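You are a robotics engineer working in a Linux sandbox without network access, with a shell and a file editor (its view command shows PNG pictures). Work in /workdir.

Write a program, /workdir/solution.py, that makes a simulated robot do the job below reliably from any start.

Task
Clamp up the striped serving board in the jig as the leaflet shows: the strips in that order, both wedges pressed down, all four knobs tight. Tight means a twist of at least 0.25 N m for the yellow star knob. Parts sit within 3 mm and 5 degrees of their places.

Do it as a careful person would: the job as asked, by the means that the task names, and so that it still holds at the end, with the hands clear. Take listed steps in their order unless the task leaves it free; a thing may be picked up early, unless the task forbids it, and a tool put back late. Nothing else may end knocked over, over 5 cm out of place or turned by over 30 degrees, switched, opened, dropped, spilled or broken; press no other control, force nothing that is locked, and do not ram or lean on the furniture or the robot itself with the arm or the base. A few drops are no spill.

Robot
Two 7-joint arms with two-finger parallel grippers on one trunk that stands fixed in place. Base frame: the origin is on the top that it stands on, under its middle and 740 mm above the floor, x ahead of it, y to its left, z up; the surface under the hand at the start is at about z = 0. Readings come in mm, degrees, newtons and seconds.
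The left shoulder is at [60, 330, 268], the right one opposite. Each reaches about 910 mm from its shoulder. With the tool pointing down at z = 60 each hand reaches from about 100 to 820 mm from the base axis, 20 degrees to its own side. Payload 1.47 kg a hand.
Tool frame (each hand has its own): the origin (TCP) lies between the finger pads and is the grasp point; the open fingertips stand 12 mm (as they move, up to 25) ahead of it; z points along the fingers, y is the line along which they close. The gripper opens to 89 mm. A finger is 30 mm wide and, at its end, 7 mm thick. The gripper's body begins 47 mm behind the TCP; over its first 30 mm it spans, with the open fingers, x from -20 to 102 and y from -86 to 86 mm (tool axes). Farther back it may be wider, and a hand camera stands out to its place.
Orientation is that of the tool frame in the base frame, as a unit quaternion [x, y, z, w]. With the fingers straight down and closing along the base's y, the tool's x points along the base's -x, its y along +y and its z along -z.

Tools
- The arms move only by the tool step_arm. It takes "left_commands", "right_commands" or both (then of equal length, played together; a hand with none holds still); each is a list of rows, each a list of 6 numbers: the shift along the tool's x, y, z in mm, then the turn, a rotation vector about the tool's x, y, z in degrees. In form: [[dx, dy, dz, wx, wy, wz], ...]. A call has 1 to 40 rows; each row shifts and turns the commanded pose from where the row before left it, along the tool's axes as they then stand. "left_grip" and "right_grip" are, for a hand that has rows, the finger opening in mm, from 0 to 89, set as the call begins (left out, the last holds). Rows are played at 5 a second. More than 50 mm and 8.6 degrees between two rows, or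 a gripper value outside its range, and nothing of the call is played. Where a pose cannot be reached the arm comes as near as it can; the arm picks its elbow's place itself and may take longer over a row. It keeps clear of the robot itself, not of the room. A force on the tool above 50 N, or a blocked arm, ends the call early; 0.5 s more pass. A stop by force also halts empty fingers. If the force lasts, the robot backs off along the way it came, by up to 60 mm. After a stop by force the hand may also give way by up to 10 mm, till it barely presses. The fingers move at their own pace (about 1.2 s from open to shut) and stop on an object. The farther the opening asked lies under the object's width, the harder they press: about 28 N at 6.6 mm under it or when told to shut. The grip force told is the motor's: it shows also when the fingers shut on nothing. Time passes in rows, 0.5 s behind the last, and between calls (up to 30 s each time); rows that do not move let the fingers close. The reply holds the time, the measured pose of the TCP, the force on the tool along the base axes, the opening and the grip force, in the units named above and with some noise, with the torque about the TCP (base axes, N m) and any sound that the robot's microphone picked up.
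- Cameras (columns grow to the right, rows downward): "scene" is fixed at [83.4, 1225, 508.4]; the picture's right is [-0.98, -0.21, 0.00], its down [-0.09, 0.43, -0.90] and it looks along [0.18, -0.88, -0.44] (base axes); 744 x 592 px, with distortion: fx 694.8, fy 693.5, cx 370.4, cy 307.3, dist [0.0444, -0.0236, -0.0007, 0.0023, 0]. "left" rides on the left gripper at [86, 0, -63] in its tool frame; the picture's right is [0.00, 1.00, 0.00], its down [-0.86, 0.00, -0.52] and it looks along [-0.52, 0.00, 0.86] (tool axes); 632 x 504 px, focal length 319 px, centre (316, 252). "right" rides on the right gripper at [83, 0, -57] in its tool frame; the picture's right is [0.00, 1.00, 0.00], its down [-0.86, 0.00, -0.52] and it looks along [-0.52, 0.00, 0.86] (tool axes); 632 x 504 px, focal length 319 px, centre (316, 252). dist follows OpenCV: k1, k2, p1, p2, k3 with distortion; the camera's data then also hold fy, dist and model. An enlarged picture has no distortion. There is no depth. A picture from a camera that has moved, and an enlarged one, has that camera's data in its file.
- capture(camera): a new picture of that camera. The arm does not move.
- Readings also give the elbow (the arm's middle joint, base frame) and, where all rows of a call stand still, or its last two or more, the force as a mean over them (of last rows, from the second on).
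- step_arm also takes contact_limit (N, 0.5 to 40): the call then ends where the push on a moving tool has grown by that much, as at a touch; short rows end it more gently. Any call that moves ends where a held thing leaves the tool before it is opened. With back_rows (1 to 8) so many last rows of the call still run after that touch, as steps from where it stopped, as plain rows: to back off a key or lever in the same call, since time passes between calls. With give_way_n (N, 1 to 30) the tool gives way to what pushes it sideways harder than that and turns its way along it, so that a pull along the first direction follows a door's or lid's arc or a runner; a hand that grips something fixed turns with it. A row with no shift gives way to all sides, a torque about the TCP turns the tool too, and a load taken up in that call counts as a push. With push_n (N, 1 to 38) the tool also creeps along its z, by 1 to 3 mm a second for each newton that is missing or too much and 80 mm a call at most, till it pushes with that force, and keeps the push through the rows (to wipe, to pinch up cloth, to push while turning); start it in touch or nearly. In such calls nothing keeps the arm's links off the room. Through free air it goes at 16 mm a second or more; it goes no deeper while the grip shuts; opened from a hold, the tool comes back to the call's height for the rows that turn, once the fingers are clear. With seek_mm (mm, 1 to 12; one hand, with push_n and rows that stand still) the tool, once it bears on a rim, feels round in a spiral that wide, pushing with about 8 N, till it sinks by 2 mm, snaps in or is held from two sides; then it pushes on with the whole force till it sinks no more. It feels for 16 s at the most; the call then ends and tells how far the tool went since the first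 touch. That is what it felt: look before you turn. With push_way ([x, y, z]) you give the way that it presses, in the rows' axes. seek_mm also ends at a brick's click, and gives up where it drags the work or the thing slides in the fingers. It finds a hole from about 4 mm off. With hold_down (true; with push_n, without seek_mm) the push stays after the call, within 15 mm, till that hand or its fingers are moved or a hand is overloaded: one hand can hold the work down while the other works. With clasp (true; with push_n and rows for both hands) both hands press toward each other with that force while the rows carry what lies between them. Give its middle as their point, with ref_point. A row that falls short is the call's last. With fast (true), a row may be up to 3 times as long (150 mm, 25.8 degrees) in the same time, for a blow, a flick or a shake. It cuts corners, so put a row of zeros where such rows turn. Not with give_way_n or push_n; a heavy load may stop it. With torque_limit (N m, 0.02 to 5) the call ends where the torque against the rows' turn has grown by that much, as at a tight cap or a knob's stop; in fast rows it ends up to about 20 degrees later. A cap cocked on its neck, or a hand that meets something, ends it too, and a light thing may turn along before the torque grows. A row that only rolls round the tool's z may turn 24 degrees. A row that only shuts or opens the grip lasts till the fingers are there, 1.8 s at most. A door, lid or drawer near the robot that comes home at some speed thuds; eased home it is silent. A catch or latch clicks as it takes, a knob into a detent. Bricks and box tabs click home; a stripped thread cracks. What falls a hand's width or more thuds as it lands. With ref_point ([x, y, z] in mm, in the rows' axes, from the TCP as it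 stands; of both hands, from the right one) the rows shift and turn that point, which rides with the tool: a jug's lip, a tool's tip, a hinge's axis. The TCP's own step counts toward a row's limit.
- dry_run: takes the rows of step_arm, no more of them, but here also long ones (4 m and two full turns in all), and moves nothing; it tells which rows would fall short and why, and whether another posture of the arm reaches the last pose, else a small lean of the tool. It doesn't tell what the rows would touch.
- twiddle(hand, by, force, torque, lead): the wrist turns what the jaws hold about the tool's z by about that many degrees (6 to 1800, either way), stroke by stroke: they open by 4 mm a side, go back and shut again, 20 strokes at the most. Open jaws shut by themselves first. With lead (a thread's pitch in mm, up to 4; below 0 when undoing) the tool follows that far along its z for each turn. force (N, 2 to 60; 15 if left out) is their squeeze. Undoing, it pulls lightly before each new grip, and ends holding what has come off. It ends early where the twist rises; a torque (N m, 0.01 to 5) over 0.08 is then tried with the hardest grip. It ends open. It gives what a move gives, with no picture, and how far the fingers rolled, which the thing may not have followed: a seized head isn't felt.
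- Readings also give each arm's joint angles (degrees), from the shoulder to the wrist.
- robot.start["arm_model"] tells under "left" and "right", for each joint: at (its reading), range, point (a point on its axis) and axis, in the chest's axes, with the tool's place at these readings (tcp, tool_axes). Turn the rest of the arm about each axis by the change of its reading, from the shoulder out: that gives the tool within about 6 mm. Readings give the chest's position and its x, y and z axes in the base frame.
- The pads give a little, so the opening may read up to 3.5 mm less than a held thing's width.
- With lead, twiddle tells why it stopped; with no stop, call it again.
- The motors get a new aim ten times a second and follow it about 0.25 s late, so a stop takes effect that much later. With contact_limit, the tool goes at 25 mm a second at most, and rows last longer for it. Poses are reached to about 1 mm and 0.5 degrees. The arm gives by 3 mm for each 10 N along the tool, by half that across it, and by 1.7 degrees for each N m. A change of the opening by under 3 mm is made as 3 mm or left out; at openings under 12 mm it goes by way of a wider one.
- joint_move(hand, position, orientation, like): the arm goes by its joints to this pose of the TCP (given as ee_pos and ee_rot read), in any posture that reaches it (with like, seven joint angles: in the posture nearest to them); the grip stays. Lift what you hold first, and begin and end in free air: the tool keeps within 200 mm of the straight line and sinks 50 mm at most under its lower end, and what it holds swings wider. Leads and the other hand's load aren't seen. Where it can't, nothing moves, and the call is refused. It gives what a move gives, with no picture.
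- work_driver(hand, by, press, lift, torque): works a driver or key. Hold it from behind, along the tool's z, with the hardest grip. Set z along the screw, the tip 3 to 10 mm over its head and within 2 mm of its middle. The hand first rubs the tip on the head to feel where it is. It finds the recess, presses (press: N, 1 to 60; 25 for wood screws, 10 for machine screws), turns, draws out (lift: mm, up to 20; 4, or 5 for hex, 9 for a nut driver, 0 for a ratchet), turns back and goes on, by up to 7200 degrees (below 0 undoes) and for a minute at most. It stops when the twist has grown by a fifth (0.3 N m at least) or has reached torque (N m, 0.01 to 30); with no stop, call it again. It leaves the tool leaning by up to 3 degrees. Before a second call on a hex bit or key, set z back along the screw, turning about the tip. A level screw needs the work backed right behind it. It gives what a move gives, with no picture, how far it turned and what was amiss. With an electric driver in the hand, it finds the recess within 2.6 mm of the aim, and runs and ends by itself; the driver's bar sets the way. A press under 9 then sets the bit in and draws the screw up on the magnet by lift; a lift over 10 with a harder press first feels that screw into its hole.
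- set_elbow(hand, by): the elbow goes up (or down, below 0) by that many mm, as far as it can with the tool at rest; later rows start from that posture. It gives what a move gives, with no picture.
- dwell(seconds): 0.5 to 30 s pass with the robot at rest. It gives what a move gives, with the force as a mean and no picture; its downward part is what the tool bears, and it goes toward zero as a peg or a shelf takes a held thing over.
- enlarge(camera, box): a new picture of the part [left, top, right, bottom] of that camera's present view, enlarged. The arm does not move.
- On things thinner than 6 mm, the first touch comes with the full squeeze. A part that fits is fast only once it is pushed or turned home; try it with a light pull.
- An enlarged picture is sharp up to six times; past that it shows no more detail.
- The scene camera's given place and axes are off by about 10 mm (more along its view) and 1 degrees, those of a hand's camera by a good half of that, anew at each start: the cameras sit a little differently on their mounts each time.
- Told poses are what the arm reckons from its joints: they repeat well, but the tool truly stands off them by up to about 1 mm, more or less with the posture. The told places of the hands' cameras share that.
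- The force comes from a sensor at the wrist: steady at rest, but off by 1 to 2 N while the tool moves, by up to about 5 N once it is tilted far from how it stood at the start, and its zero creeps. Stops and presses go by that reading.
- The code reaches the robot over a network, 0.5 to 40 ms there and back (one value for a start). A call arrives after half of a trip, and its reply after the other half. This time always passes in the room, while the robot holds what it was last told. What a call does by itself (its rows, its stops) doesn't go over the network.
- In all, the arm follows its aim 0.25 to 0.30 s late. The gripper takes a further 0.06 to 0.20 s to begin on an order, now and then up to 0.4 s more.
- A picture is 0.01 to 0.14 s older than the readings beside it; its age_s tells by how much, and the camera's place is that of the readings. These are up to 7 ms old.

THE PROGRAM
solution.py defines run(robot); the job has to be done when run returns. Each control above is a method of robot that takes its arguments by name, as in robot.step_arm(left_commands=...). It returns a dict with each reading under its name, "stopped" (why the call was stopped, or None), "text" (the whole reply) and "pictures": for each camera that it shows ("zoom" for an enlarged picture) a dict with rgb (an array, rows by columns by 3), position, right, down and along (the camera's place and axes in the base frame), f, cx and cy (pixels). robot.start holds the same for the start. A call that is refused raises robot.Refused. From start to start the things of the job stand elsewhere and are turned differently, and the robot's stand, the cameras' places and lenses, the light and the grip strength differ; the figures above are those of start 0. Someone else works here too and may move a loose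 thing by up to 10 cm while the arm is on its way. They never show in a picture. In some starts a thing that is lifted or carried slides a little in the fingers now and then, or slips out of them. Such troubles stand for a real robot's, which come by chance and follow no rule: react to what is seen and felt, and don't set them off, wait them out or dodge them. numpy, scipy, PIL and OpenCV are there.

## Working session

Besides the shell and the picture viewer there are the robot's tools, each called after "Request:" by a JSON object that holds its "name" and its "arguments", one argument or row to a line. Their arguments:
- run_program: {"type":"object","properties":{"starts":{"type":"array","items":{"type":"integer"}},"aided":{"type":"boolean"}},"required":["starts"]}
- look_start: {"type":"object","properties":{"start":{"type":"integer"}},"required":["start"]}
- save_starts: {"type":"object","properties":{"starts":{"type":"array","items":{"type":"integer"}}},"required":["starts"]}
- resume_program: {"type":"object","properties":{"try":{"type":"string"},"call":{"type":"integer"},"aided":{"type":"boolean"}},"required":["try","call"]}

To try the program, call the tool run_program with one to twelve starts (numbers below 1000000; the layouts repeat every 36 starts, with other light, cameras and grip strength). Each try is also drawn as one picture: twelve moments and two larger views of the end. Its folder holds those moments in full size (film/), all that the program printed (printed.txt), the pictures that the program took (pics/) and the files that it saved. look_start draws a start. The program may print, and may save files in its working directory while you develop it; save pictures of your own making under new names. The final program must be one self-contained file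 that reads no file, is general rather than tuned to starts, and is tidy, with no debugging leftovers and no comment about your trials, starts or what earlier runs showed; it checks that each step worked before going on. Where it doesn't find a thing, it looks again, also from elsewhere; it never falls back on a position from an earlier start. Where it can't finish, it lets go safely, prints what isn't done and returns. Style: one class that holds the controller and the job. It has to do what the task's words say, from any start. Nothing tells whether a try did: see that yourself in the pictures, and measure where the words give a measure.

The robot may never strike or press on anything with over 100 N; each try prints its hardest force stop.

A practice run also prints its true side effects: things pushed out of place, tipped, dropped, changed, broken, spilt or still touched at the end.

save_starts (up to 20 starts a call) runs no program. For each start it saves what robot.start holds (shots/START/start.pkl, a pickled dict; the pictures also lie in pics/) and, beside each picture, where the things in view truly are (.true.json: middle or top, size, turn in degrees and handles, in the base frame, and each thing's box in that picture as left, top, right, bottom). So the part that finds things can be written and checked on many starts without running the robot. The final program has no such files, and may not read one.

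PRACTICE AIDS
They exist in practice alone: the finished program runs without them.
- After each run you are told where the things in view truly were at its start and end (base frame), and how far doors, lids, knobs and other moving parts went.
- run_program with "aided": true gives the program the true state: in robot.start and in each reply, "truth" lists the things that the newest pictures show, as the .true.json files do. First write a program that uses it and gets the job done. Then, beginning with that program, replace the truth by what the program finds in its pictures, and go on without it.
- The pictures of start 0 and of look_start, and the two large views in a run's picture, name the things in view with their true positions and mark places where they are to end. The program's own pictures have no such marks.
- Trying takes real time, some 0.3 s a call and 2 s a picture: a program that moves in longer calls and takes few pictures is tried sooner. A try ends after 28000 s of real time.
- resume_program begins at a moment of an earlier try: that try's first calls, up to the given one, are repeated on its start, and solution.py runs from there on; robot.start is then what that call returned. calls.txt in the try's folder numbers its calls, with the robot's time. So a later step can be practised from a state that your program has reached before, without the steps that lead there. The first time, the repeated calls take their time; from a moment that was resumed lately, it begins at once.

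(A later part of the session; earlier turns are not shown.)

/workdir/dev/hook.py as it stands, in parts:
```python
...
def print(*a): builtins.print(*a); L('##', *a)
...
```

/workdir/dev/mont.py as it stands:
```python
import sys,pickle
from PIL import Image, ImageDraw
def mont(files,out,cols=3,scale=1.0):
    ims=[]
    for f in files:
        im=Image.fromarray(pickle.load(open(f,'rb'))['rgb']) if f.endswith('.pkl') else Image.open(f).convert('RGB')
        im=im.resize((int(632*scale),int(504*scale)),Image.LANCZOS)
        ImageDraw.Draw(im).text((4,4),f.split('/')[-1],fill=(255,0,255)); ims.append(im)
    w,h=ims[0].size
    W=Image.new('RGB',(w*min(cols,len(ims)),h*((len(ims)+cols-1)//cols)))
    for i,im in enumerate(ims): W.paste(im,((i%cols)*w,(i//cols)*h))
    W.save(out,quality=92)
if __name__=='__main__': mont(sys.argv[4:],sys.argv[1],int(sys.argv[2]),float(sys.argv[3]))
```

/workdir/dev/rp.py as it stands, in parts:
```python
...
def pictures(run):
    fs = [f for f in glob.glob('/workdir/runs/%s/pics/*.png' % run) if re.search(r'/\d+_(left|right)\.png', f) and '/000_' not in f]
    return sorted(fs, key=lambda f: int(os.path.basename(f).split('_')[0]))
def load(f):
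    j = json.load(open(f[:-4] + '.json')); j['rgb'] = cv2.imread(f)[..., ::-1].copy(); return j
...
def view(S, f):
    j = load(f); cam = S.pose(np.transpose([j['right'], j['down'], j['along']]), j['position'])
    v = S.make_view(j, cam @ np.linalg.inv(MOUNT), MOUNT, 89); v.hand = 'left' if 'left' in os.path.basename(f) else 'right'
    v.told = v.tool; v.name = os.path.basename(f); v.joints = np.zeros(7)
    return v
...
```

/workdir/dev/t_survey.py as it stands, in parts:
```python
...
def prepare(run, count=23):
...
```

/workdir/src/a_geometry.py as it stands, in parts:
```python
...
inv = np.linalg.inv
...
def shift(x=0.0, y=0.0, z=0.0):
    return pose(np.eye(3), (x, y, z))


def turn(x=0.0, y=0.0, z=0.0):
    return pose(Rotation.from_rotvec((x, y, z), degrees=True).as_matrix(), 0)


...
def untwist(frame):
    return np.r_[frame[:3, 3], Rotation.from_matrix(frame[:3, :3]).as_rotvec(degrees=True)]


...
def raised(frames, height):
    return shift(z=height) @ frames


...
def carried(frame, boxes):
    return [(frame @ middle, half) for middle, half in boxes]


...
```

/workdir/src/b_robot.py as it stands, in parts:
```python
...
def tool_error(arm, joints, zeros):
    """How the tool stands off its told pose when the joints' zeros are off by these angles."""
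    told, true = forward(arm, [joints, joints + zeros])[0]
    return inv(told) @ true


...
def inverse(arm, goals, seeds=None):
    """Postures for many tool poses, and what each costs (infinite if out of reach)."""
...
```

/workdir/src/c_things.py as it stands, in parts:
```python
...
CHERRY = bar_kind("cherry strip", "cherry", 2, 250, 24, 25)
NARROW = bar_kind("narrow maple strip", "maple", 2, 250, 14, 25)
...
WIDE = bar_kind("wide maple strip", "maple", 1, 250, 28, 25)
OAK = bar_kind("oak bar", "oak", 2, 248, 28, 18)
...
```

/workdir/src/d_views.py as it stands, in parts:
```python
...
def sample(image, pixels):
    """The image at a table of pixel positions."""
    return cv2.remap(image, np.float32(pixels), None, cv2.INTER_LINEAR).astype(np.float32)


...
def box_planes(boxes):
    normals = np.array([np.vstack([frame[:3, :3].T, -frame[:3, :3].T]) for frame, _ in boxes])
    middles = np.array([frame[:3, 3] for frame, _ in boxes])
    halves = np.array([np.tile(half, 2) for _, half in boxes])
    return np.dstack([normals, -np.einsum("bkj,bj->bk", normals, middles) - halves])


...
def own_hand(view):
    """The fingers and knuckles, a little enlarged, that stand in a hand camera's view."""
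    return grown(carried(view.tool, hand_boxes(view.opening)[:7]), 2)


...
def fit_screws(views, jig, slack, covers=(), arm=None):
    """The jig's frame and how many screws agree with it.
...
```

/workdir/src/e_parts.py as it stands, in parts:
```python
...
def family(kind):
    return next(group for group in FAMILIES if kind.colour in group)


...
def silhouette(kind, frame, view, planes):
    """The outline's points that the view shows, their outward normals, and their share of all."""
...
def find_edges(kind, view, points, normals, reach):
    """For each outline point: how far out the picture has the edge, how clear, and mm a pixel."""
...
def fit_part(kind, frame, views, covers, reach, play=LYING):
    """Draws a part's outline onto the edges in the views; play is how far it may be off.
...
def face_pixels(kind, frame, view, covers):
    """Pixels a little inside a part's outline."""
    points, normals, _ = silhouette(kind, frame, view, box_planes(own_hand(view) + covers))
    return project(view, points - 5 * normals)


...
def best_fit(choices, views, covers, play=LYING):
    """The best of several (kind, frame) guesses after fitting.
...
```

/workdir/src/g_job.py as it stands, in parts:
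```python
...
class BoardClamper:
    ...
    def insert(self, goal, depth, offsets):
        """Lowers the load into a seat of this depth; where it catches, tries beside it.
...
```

View /tmp/end0.png

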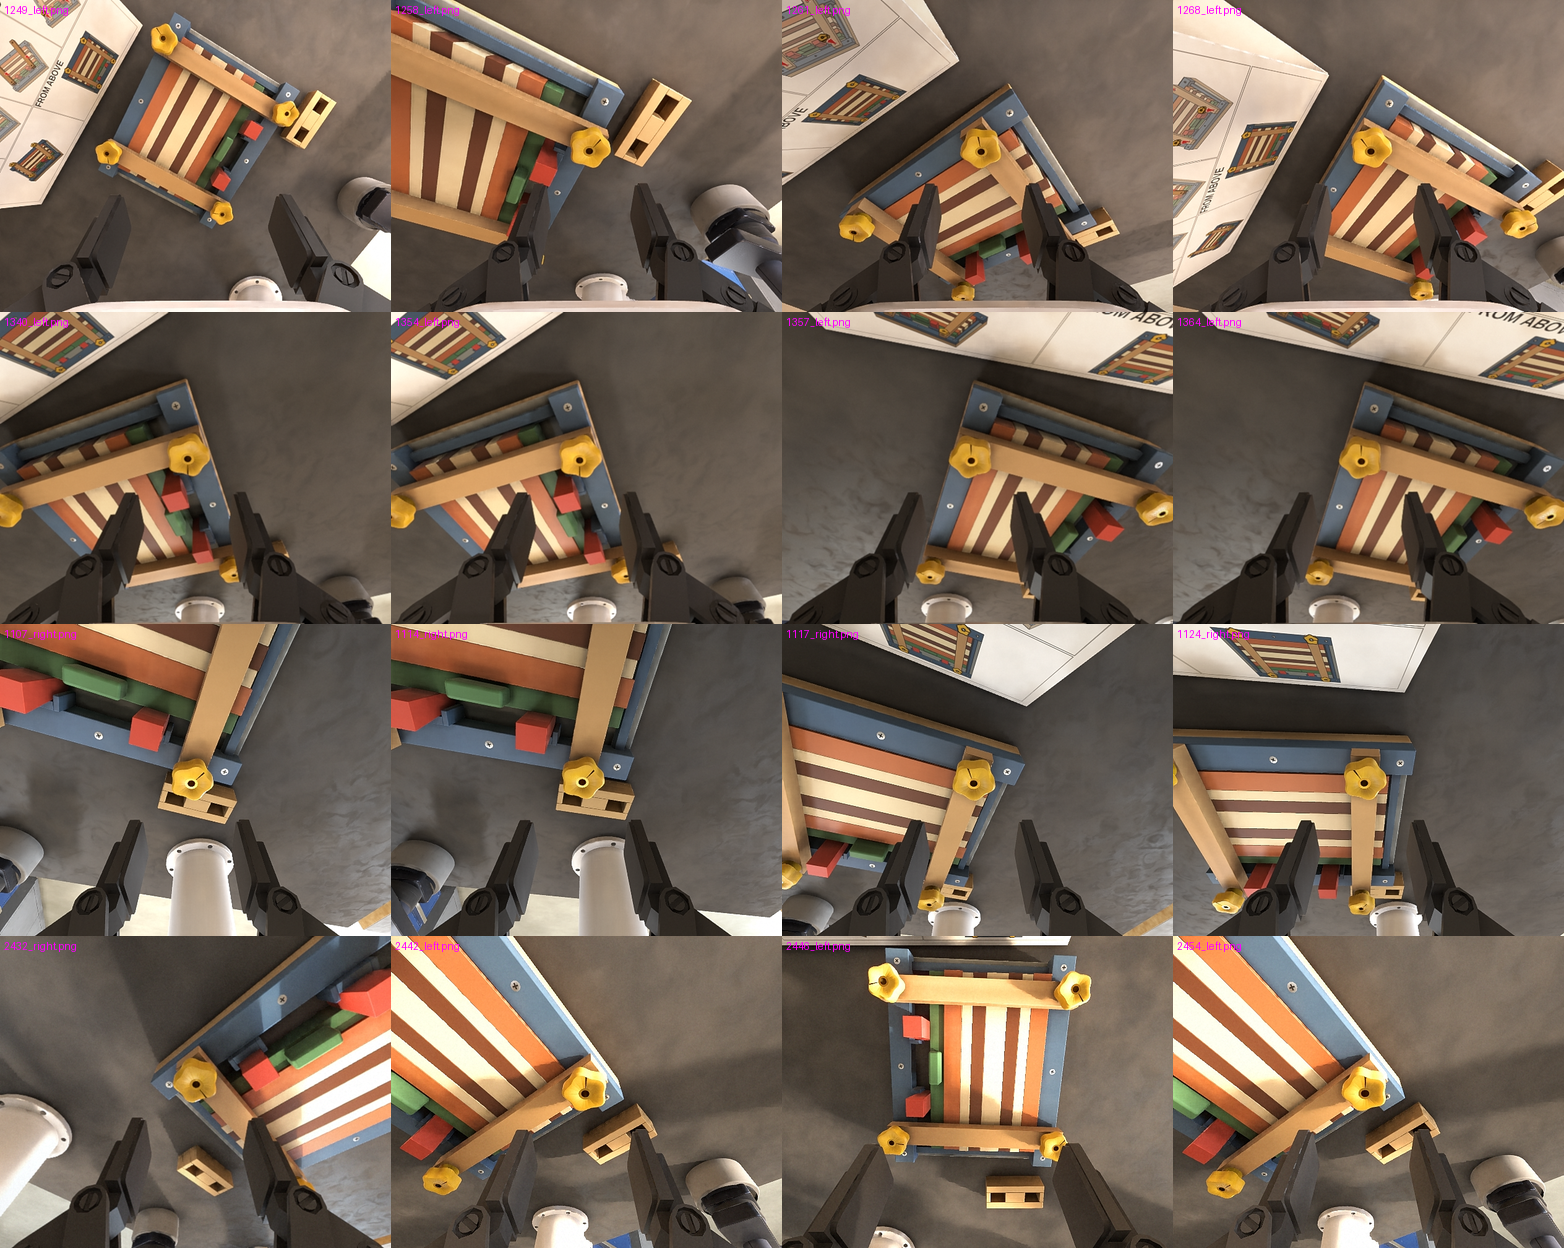

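View /tmp/end1.png

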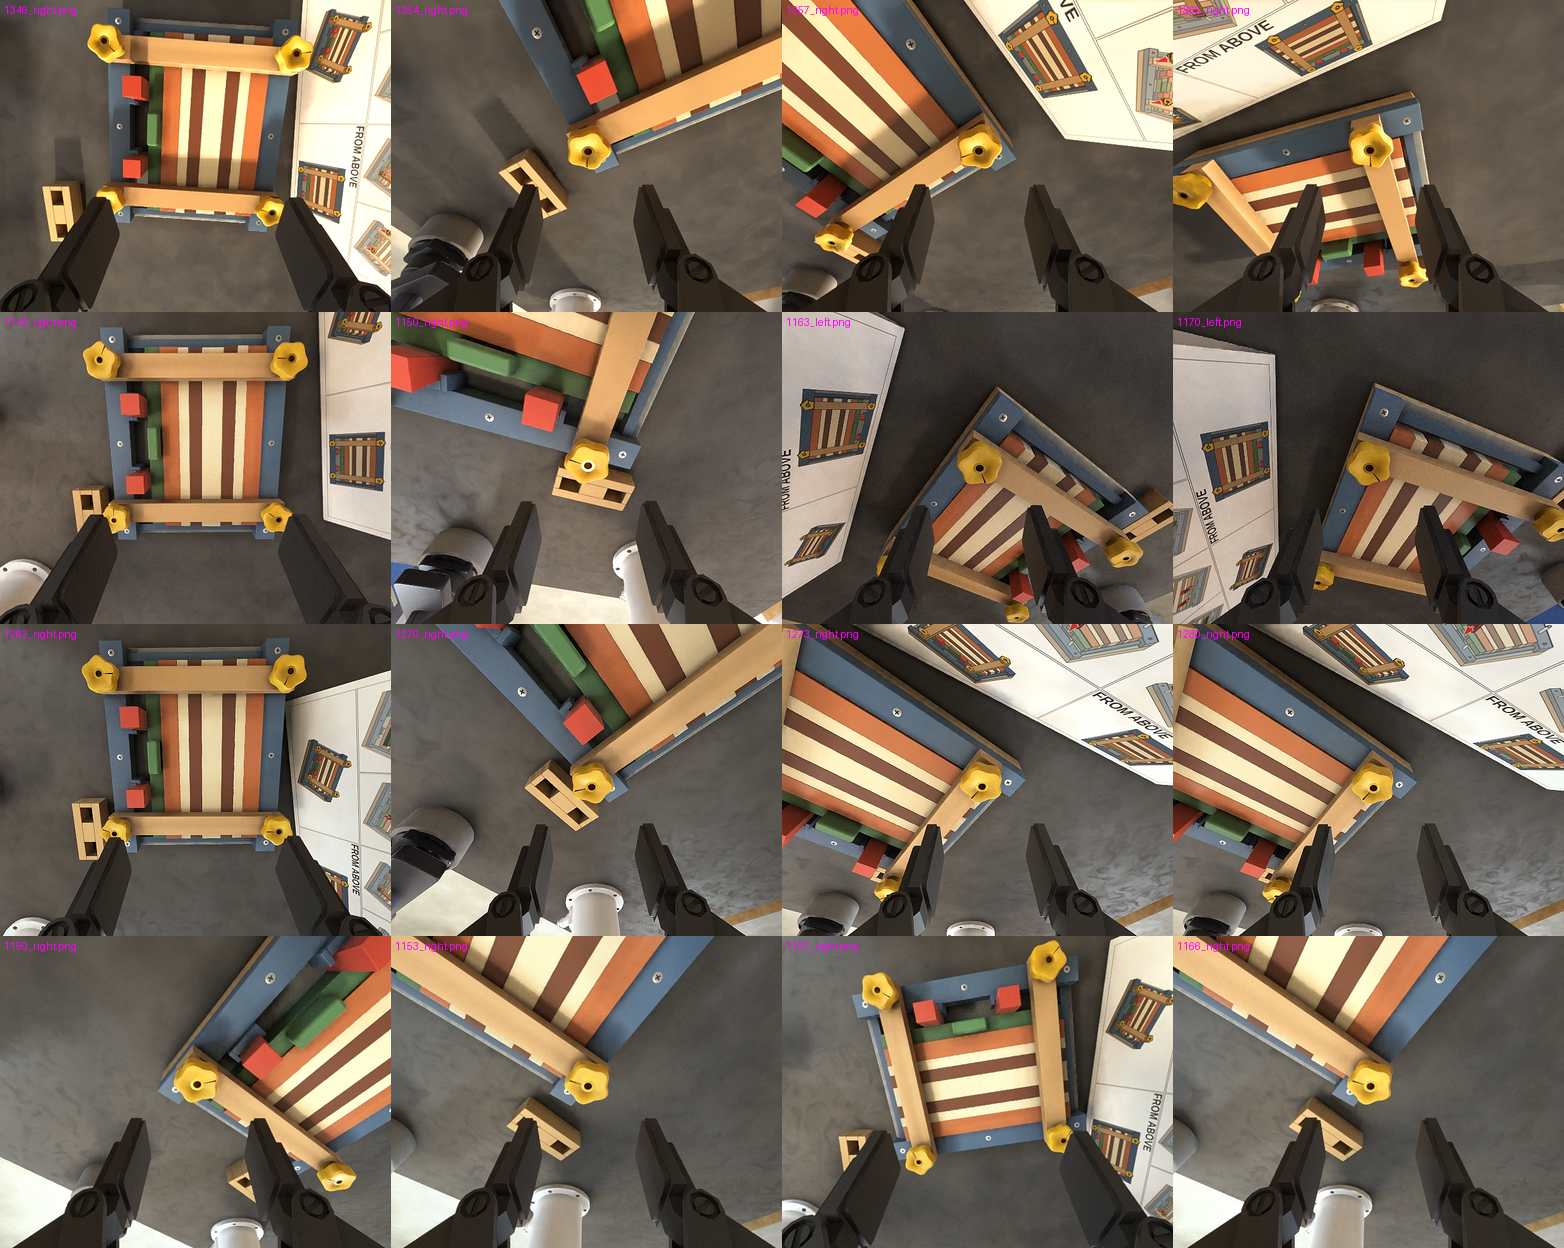

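View /tmp/end2.png

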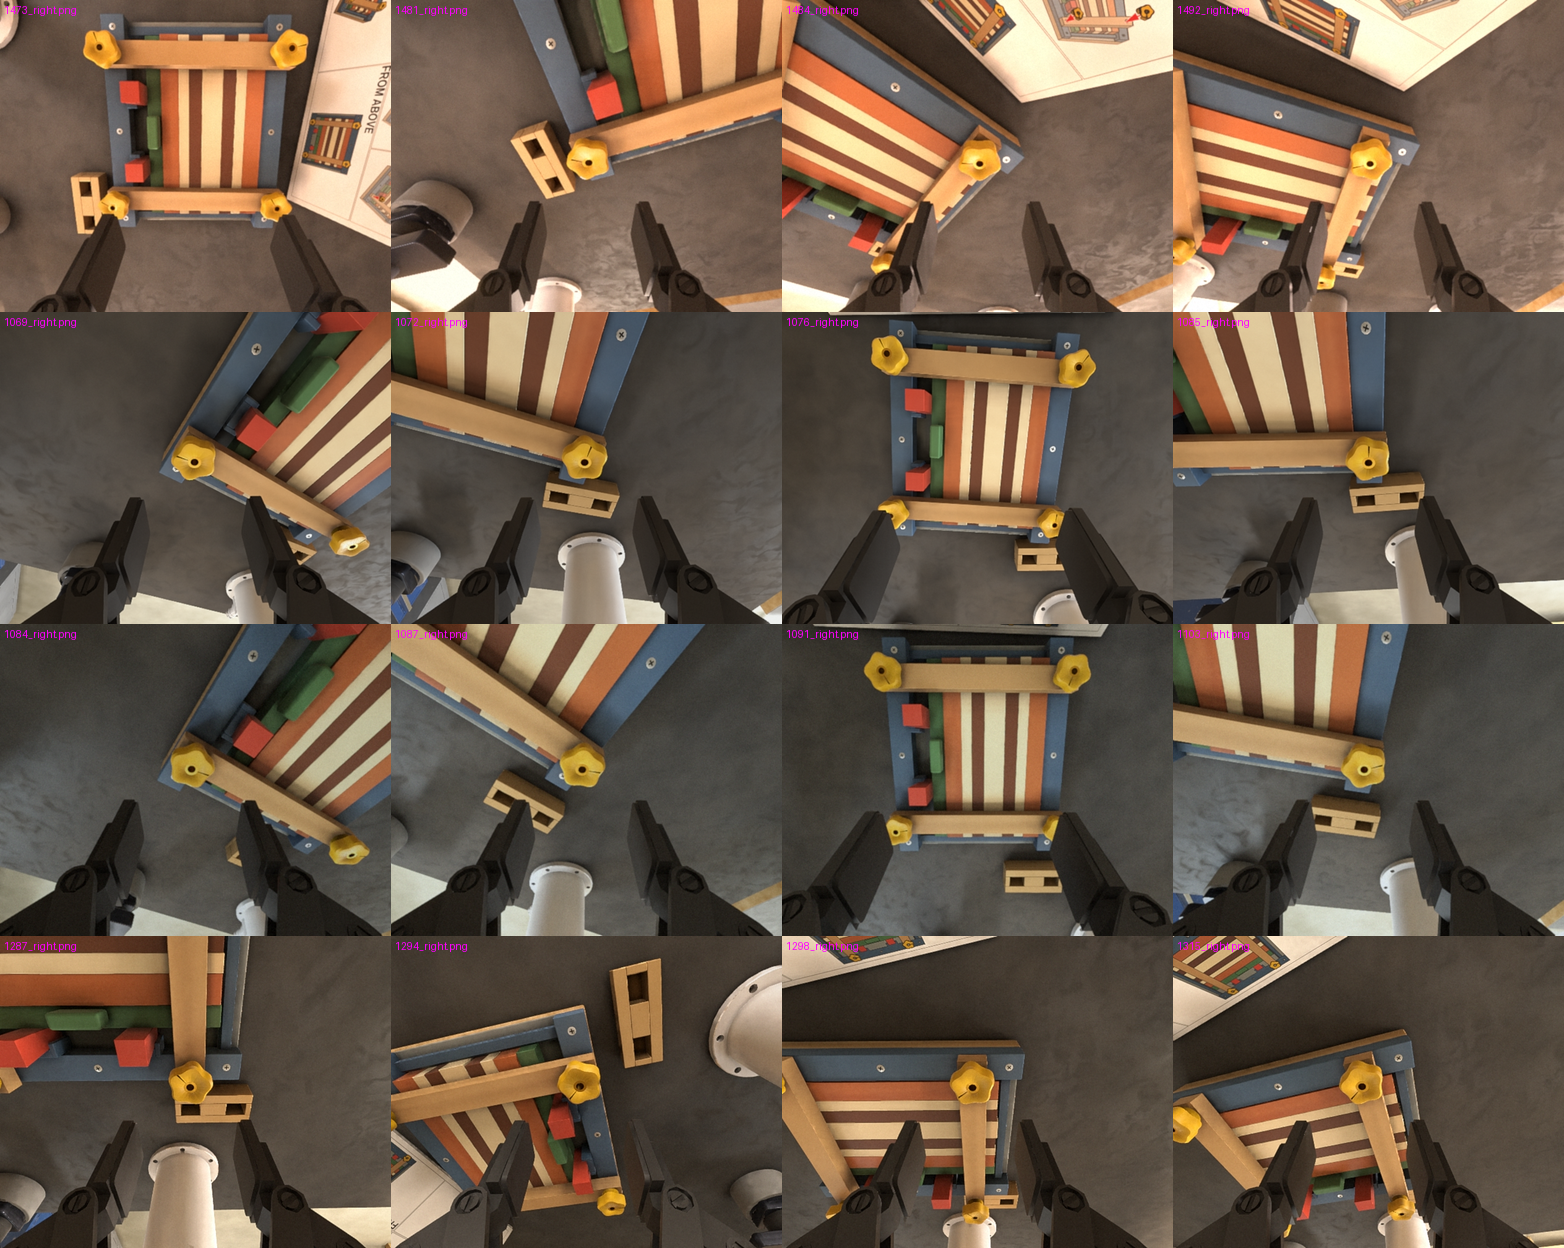

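```bash
cd /workdir; grep -v -E "^[0-9]+ [0-9.]+ s [a-z_]+$" runs/052_start127/calls.txt | cut -c1-200 | grep -v -i -E "touch|contact|twist|torque" | head; echo; for s in 127 128 150 151 152 153 154 155 156 157 158 159; do echo $s $(grep -c -i thud runs/052_start$s/calls.txt) $(grep -c -i "left the tool" runs/052_start$s/calls.txt); done; head -c 1500 runs/052_start127/calls.txt | tail -5; python3 - <<'E'
import sys; sys.path.insert(0,'dev')
from rp import pictures
import os
print([os.path.basename(f)[:-4] for f in pictures('052_start151')][:140])
print([os.path.basename(f)[:-4] for f in pictures('052_start127')][:60])
E
```

```text
127 0 0
128 0 0
150 0 0
151 0 0
152 0 0
153 0 0
154 0 0
155 0 0
156 0 0
157 0 0
158 0 0
159 0 0
74 130.8 s joint_move
75 134.1 s joint_move
76 135.1 s dwell
77 135.1 s capture
78 140.9 s ['016_left', '021_left', '026_left', '031_left', '036_left', '041_left', '049_left', '054_left', '058_left', '063_left', '067_left', '079_right', '084_right', '089_right', '095_right', '100_right', '103_right', '108_right', '112_right', '115_right', '119_right', '125_right', '130_right', '136_right', '143_right', '163_right', '174_left', '177_left', '182_left', '188_left', '195_left', '215_left', '220_left', '224_left', '231_left', '237_left', '257_left', '261_left', '265_left', '268_left', '271_left', '276_left', '281_left', '288_left', '293_left', '296_left', '299_left', '305_left', '308_left', '314_left', '317_left', '325_right', '329_right', '337_right', '346_left', '349_left', '353_left', '360_left', '363_left', '367_left', '370_left', '375_left', '378_left', '381_left', '384_left', '388_left', '394_left', '397_left', '404_left', '409_left', '413_left', '416_left', '420_left', '423_left', '426_left', '430_left', '433_left', '437_left', '442_left', '446_left',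 '453_left', '457_left', '460_left', '465_left', '468_left', '472_left', '478_left', '481_left', '485_left', '488_left', '492_left', '495_left', '498_left', '502_left', '505_left', '509_left', '514_left', '517_left', '525_left', '529_left', '532_left', '539_left', '542_left', '546_left', '549_left', '553_left', '556_left', '559_left', '563_left', '566_left', '569_left', '572_left', '575_left', '580_left', '585_left', '588_left', '594_left', '598_left', '601_left', '606_left', '609_left', '614_left', '619_left', '622_left', '627_left', '632_left', '635_left', '638_left', '644_left', '647_left', '650_left', '654_left', '658_left', '661_left', '666_left', '669_left', '672_left', '678_left', '681_left', '684_left']
['021_left', '026_left', '031_left', '035_left', '042_left', '046_left', '050_left', '053_left', '059_left', '062_left', '066_left', '076_right', '081_right', '086_right', '091_right', '096_right', '100_right', '103_right', '108_right', '114_right', '120_right', '125_right', '130_right', '136_right', '142_right', '162_right', '168_right', '172_right', '179_right', '184_right', '221_right', '224_right', '228_right', '233_right', '236_right', '239_right', '243_right', '246_right', '250_right', '257_right', '263_right', '273_right', '276_right', '279_right', '291_right', '303_left', '307_left', '314_left', '321_left', '340_left', '344_left', '349_left', '355_left', '363_left', '382_left', '385_left', '390_left', '396_left', '401_left', '420_left']
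```

View /workdir/runs/052_start151/film.png

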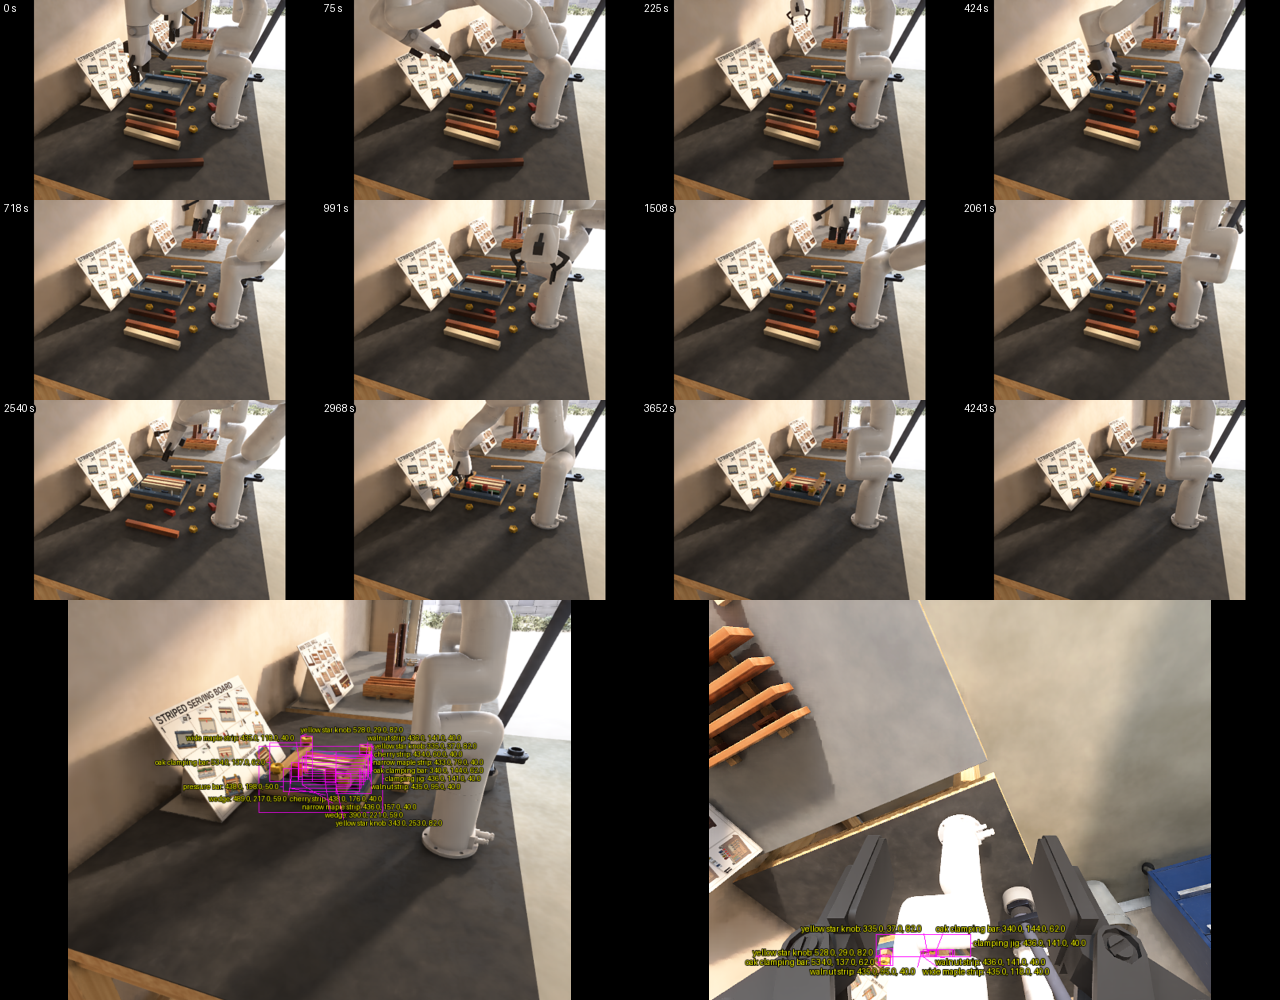

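```bash
cd /workdir && python3 - <<'E'
import sys; sys.path.insert(0,'dev')
from rp import pictures, load
from mont import mont
import os, numpy as np
P=pictures('052_start151'); n=[int(os.path.basename(f).split('_')[0]) for f in P]
sel=[f for f,k in zip(P,n) if 257<=k<=400]
mont(sel[:24],'/tmp/a.png',6,0.45)
for f in sel[:24]:
    j=load(f); p=np.array(j['position']); a=np.array(j['along']); print(os.path.basename(f), p.round(), (p-a*p[2]/a[2]).round()[:2])
P=pictures('052_start127'); n=[int(os.path.basename(f).split('_')[0]) for f in P]
mont([f for f,k in zip(P,n) if 168<=k<=291][:18],'/tmp/b.png',6,0.45)
E
```

```text
257_left.png [450.  98. 321.] [387.  97.]
261_left.png [360. 565. 283.] [304. 563.]
265_left.png [344. 410. 237.] [344. 616.]
268_left.png [345. 543. 284.] [345. 599.]
271_left.png [493. 566. 238.] [286. 565.]
276_left.png [221. 399. 384.] [ 58. 305.]
281_left.png [148. -44. 401.] [ 80. -85.]
288_left.png [ -29. -215.  354.] [ -41. -236.]
293_left.png [-136. -128.  312.] [   3. -362.]
296_left.png [106. 149. 401.] [175. 109.]
299_left.png [209.  14. 239.] [314. 196.]
305_left.png [343. 539. 283.] [342. 594.]
308_left.png [188. 556. 238.] [395. 555.]
314_left.png [ 355. -293.  278.] [ 382. -245.]
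317_left.png [ 318. -196.  278.] [ 345. -149.]
325_right.png [  19. -437.  279.] [  47. -485.]
329_right.png [-103. -534.  232.] [  72. -433.]
337_right.png [252. 274. 367.] [142. 334.]
346_left.png [330. 577. 284.] [358. 529.]
349_left.png [472. 642. 237.] [292. 535.]
353_left.png [428. 554. 150.] [338. 561.]
360_left.png [367. 564. 401.] [288. 564.]
363_left.png [222. 398. 383.] [ 61. 303.]
367_left.png [282. 240. 270.] [282. 106.]
```

View /tmp/a.png

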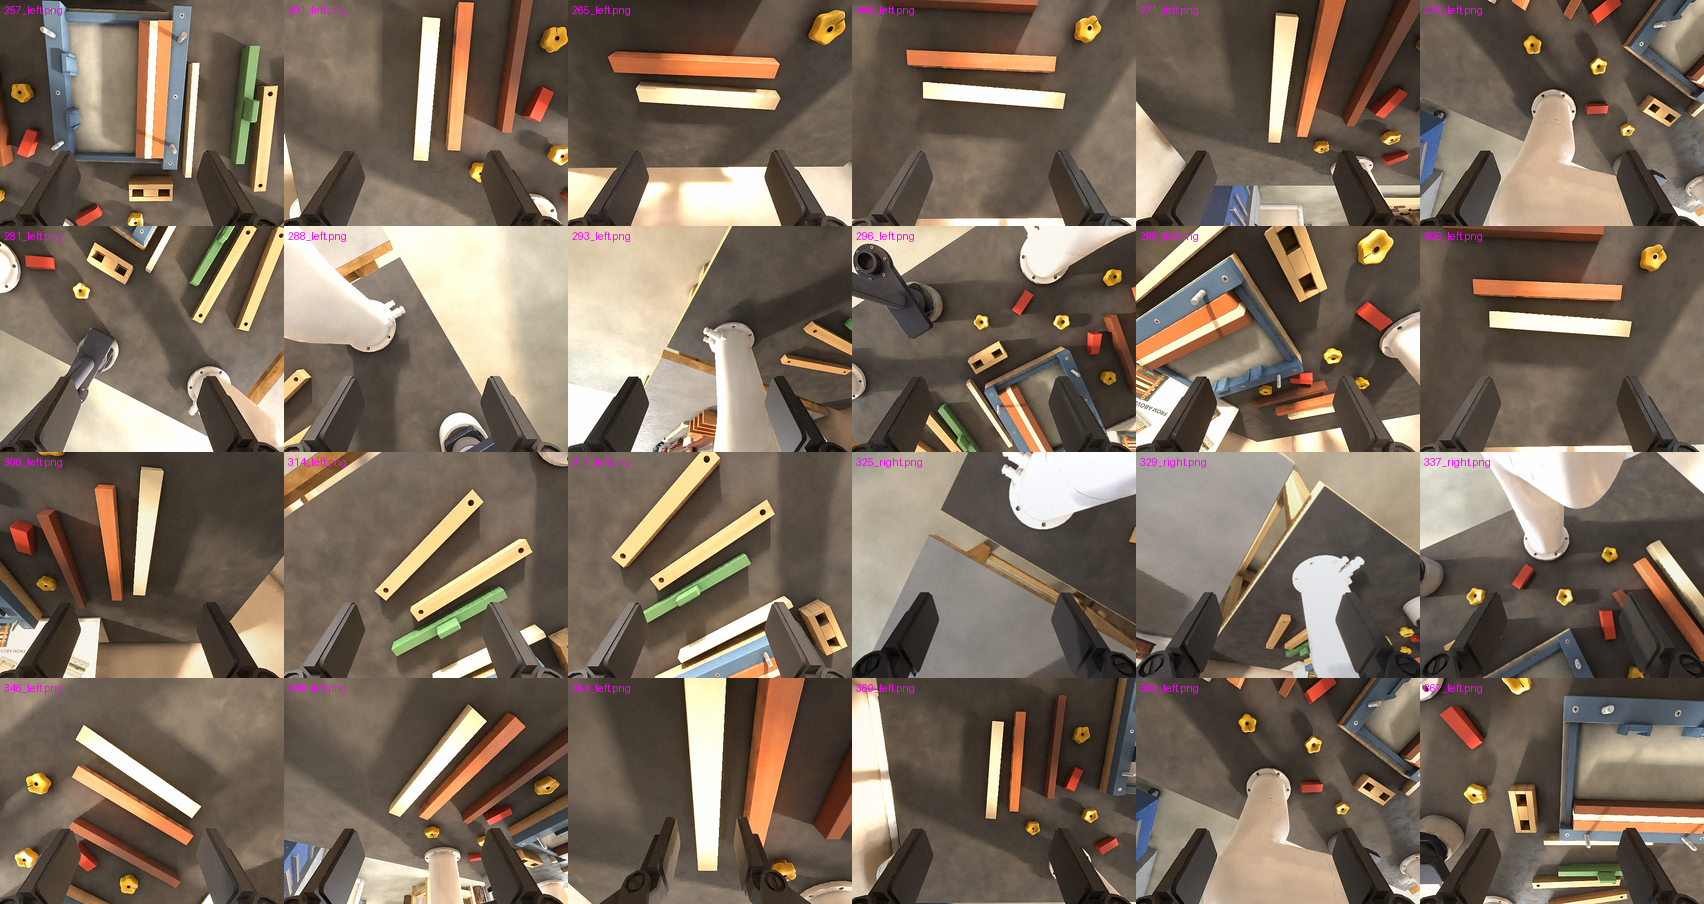

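View /tmp/b.png

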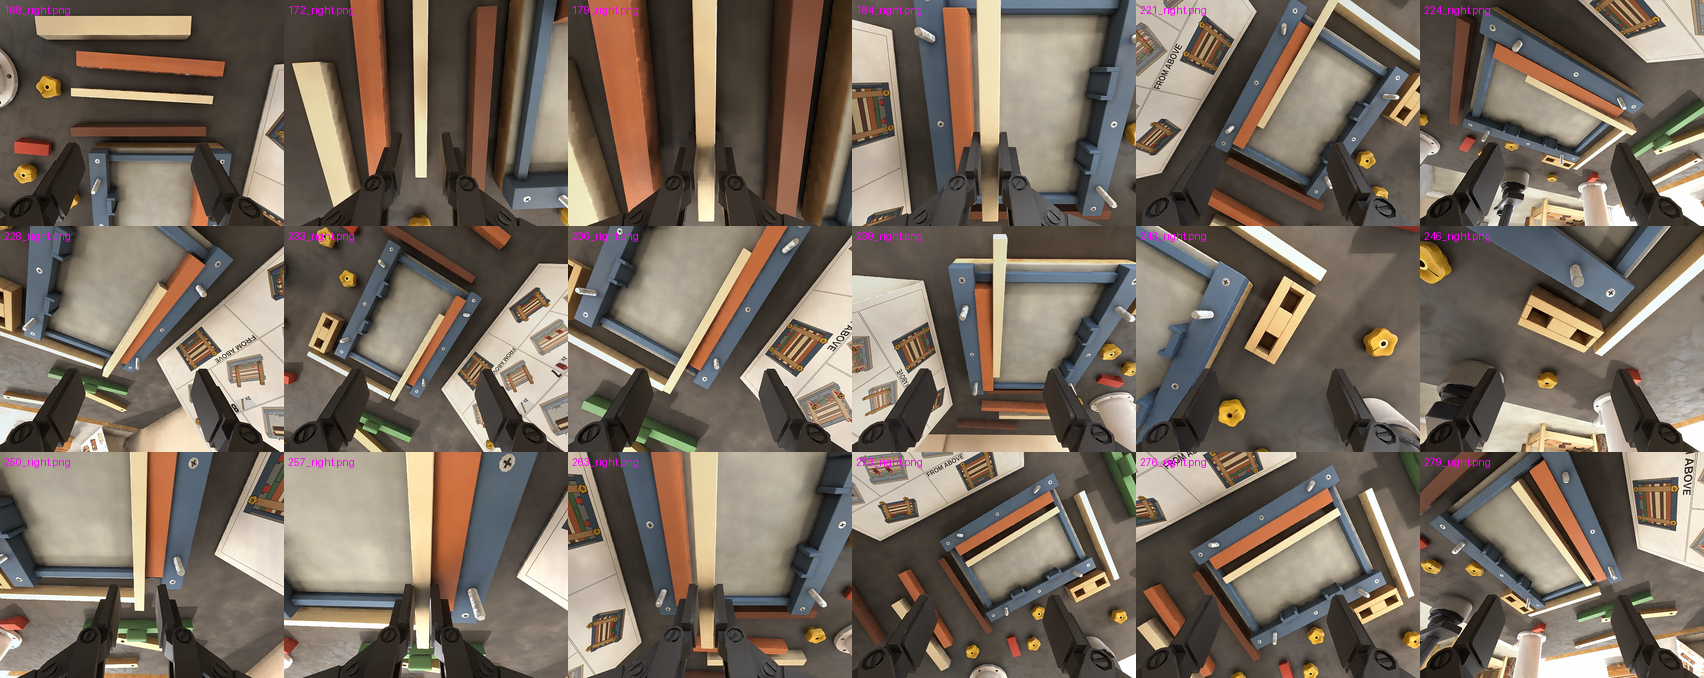

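```bash
cd /workdir && cat > dev/t_151.py <<'E'
import sys; sys.path.insert(0, '/workdir/dev'); src = sys.argv[1]; sys.argv[1:] = [src, '1']
exec(open('/workdir/dev/t_survey.py').read().rsplit("\nif __name__", 1)[0])
run = '052_start151'
c, V, th = prepare(run)
arm = c.arms['left']
own = [v for v in V if v.hand == 'left']
def calibrated(name):
    v = view(S, f'/workdir/runs/{run}/pics/{name}_left.png'); v.joints = inverse(arm, v.told)[0][0]
    v.tool = v.told @ tool_error(arm, v.joints, arm.zeros); v.camera = v.tool @ arm.mount
    return v
jig, _ = fit_screws([calibrated(v.name[:3]) for v in own], c.jig, 8); fix = c.jig @ inv(jig)
T = shift(344, 562, 12.5) @ turn(z=-5)
cher = shift(365, 503, 12.5) @ turn(z=-3)
covers = carried(cher, CHERRY.boxes)
for names in (['261', '265'], ['268', '271'], ['305', '308'], ['346', '349'], ['353'], ['360']):
    vs = [calibrated(n) for n in names]
    for v in vs: v.camera = fix @ v.camera; v.tool = fix @ v.tool
    if names == ['353']: vs[0].opening = 45
    for sub in ([vs[:1], vs[1:], vs] if len(vs) > 1 else [vs]):
        out = []
        for k, U in ((WIDE, T), (WIDE, raised(T, 1.5) @ turn(x=90)), (OAK, raised(T, -3.5)), (CHERRY, T), (NARROW, T)):
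            f = best_fit([(k, U)], sub, covers); out.append('%s %.2f/%.2f/%.2f' % (k.name[:4], f.score, f.agreement, f.likeness))
            if U is T and k is WIDE: out.append(str(untwist(inv(T) @ f.frame)[[0, 1, 5]]))
        print([v.name[:3] for v in sub], *out)
    v = vs[0]; px = face_pixels(WIDE, T, v, covers)[None]
    print('   rgb', np.median(sample(v.rgb, px)[0], 0), 'like', sample(v.like[family(WIDE)], px).mean().round(), sample(v.lenient[family(WIDE)], px).mean().round(), 'table', v.table)
E
python3 dev/t_151.py src; echo OLD; python3 dev/t_151.py dev/src_ctx13a 2>&1 | head -5; python3 - <<'E'
import cv2, numpy as np
a=cv2.imread('/workdir/runs/052_start151/pics/268_left.png')[90:270,90:500]; b=cv2.imread('/workdir/runs/052_start151/pics/265_left.png')[90:270,80:490]
cv2.imwrite('/tmp/c.png',cv2.resize(np.vstack([a,b]),None,fx=3,fy=3,interpolation=cv2.INTER_NEAREST))
E
```

```text
['261'] wide 0.33/0.34/0.97 [-0.8  0.8  0.5] wide 0.25/0.26/0.00 oak  0.30/0.31/0.00 cher 0.52/0.52/0.61 narr 0.21/0.22/0.00
['265'] wide 0.79/0.80/0.93 [-0.8  0.7  0.5] wide 0.62/0.65/0.78 oak  0.39/0.41/0.00 cher 0.50/0.51/0.54 narr 0.49/0.52/0.94
['261', '265'] wide 0.57/0.57/0.95 [-0.8  0.8  0.5] wide 0.51/0.51/0.85 oak  0.43/0.43/0.00 cher 0.68/0.68/0.54 narr 0.35/0.36/0.91
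   rgb [255. 255. 253.] like 230.0 254.0 table 74.29118
['268'] wide 0.38/0.39/0.97 [-0.9  0.5  0.4] wide 0.29/0.30/0.00 oak  0.32/0.33/0.00 cher 0.65/0.66/0.62 narr 0.30/0.31/0.91
['271'] wide 0.61/0.62/0.98 [-1.4  1.1  0.4] wide 0.47/0.47/0.93 oak  0.56/0.56/0.00 cher 0.58/0.59/0.63 narr 0.41/0.42/0.94
['268', '271'] wide 0.52/0.52/0.97 [-1.4  0.9  0.5] wide 0.40/0.41/0.92 oak  0.48/0.48/0.00 cher 0.71/0.71/0.63 narr 0.28/0.28/0.00
   rgb [254. 254. 243.] like 231.0 252.0 table 75.66221
['305'] wide 0.37/0.38/0.97 [-1.   0.8  0.5] wide 0.30/0.31/0.91 oak  0.32/0.32/0.00 cher 0.65/0.66/0.63 narr 0.29/0.29/0.00
['308'] wide 0.49/0.50/0.95 [-0.4  0.5  0.4] wide 0.50/0.51/0.85 oak  0.44/0.45/0.00 cher 0.53/0.54/0.56 narr 0.45/0.46/0.85
['305', '308'] wide 0.47/0.47/0.96 [-0.5  0.6  0.5] wide 0.44/0.44/0.89 oak  0.42/0.42/0.00 cher 0.59/0.61/0.60 narr 0.47/0.48/0.89
   rgb [255. 253. 232.] like 234.0 254.0 table 71.17596
['346'] wide 0.41/0.41/0.97 [-0.8  0.6  0.4] wide 0.33/0.34/0.88 oak  0.39/0.39/0.00 cher 0.67/0.68/0.61 narr 0.28/0.28/0.00
['349'] wide 0.84/0.85/0.95 [-1.4  0.9  0.4] wide 0.81/0.82/0.85 oak  0.77/0.78/0.00 cher 0.49/0.49/0.55 narr 0.58/0.59/0.84
['346', '349'] wide 0.64/0.65/0.96 [-1.3  0.9  0.5] wide 0.58/0.58/0.86 oak  0.59/0.59/0.00 cher 0.61/0.61/0.51 narr 0.43/0.43/0.87
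   rgb [254. 254. 253.] like 227.0 251.0 table 90.628105
['353'] wide 0.51/0.52/0.97 [-0.3  1.1  0.5] wide 0.41/0.42/0.92 oak  0.50/0.51/0.00 cher 0.49/0.49/0.62 narr 0.31/0.31/0.91
   rgb [254. 254. 240.] like 234.0 254.0 table 54.968006
['360'] wide 0.79/0.79/0.98 [-0.9  0.1  0.4] wide 0.60/0.64/0.95 oak  0.64/0.68/0.00 cher 0.66/0.67/0.64 narr 0.50/0.51/0.94
   rgb [253.5 240.  184.5] like 246.0 254.0 table 55.106457
OLD
['261'] wide 0.33/0.34/1.00 [-0.8  0.8  0.5] wide 0.25/0.26/0.00 oak  0.30/0.31/0.00 cher 0.00/0.00/0.00 narr 0.21/0.22/0.00
['265'] wide 0.79/0.80/1.00 [-0.8  0.7  0.5] wide 0.62/0.65/0.78 oak  0.39/0.41/0.00 cher 0.00/0.05/0.00 narr 0.49/0.52/0.94
['261', '265'] wide 0.57/0.57/1.00 [-0.8  0.8  0.5] wide 0.51/0.51/0.85 oak  0.43/0.43/0.00 cher 0.00/0.03/0.00 narr 0.35/0.36/0.91
Traceback (most recent call last):
  File "/workdir/dev/t_151.py", line 26, in <module>
```

View /tmp/c.png

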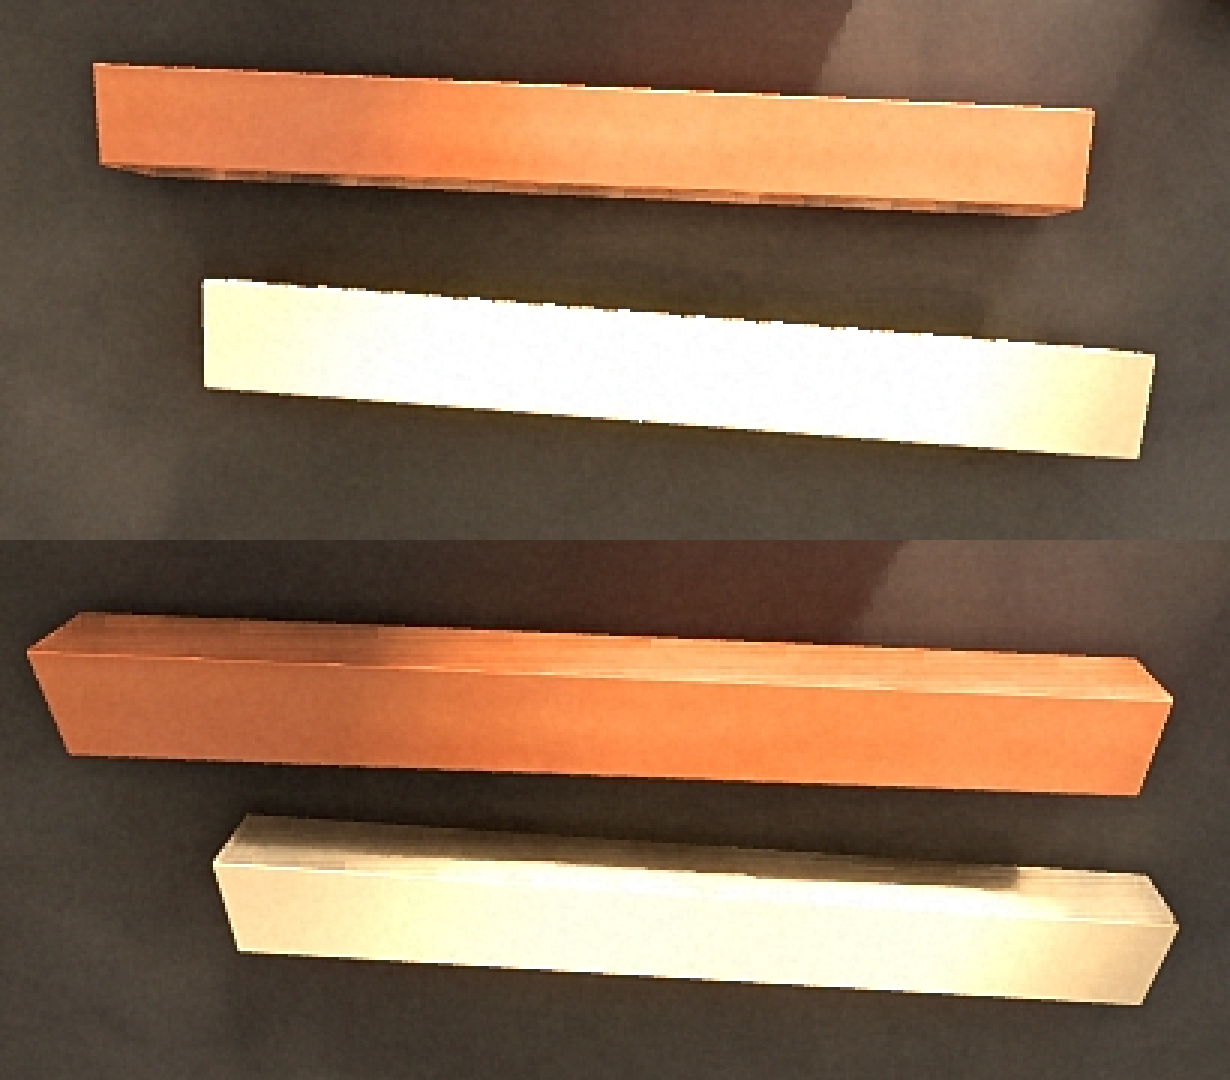

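```bash
cd /workdir && cat >> dev/t_151.py <<'E'
if len(sys.argv) > 0:
    ims = []
    for n in ('261', '268', '346', '353'):
        v = calibrated(n); v.camera = fix @ v.camera; v.tool = fix @ v.tool
        f = fit_part(WIDE, T, [v], covers, 14)
        pts, nor, _ = silhouette(WIDE, f.frame, v, box_planes(own_hand(v) + covers))
        off, clear, pix = find_edges(WIDE, v, pts, nor, 1.5)
        print(n, 'clear %.2f' % clear.mean(), 'offset px', np.percentile(off / pix, (10, 50, 90)))
        ims.append(np.vstack([v.rgb[:400, :, ::-1], np.dstack([v.like[family(WIDE)][:400]] * 3)]))
    cv2.imwrite('/tmp/c.png', cv2.resize(np.hstack(ims), None, fx=.7, fy=.7))
E
python3 dev/t_151.py src | tail -4
```

```text
261 clear 0.45 offset px [-0.2  0.   0.9]
268 clear 0.47 offset px [-0.1  0.1  0.6]
346 clear 0.49 offset px [-0.4 -0.1  0.7]
353 clear 0.60 offset px [-0.3  0.1  1.4]
```

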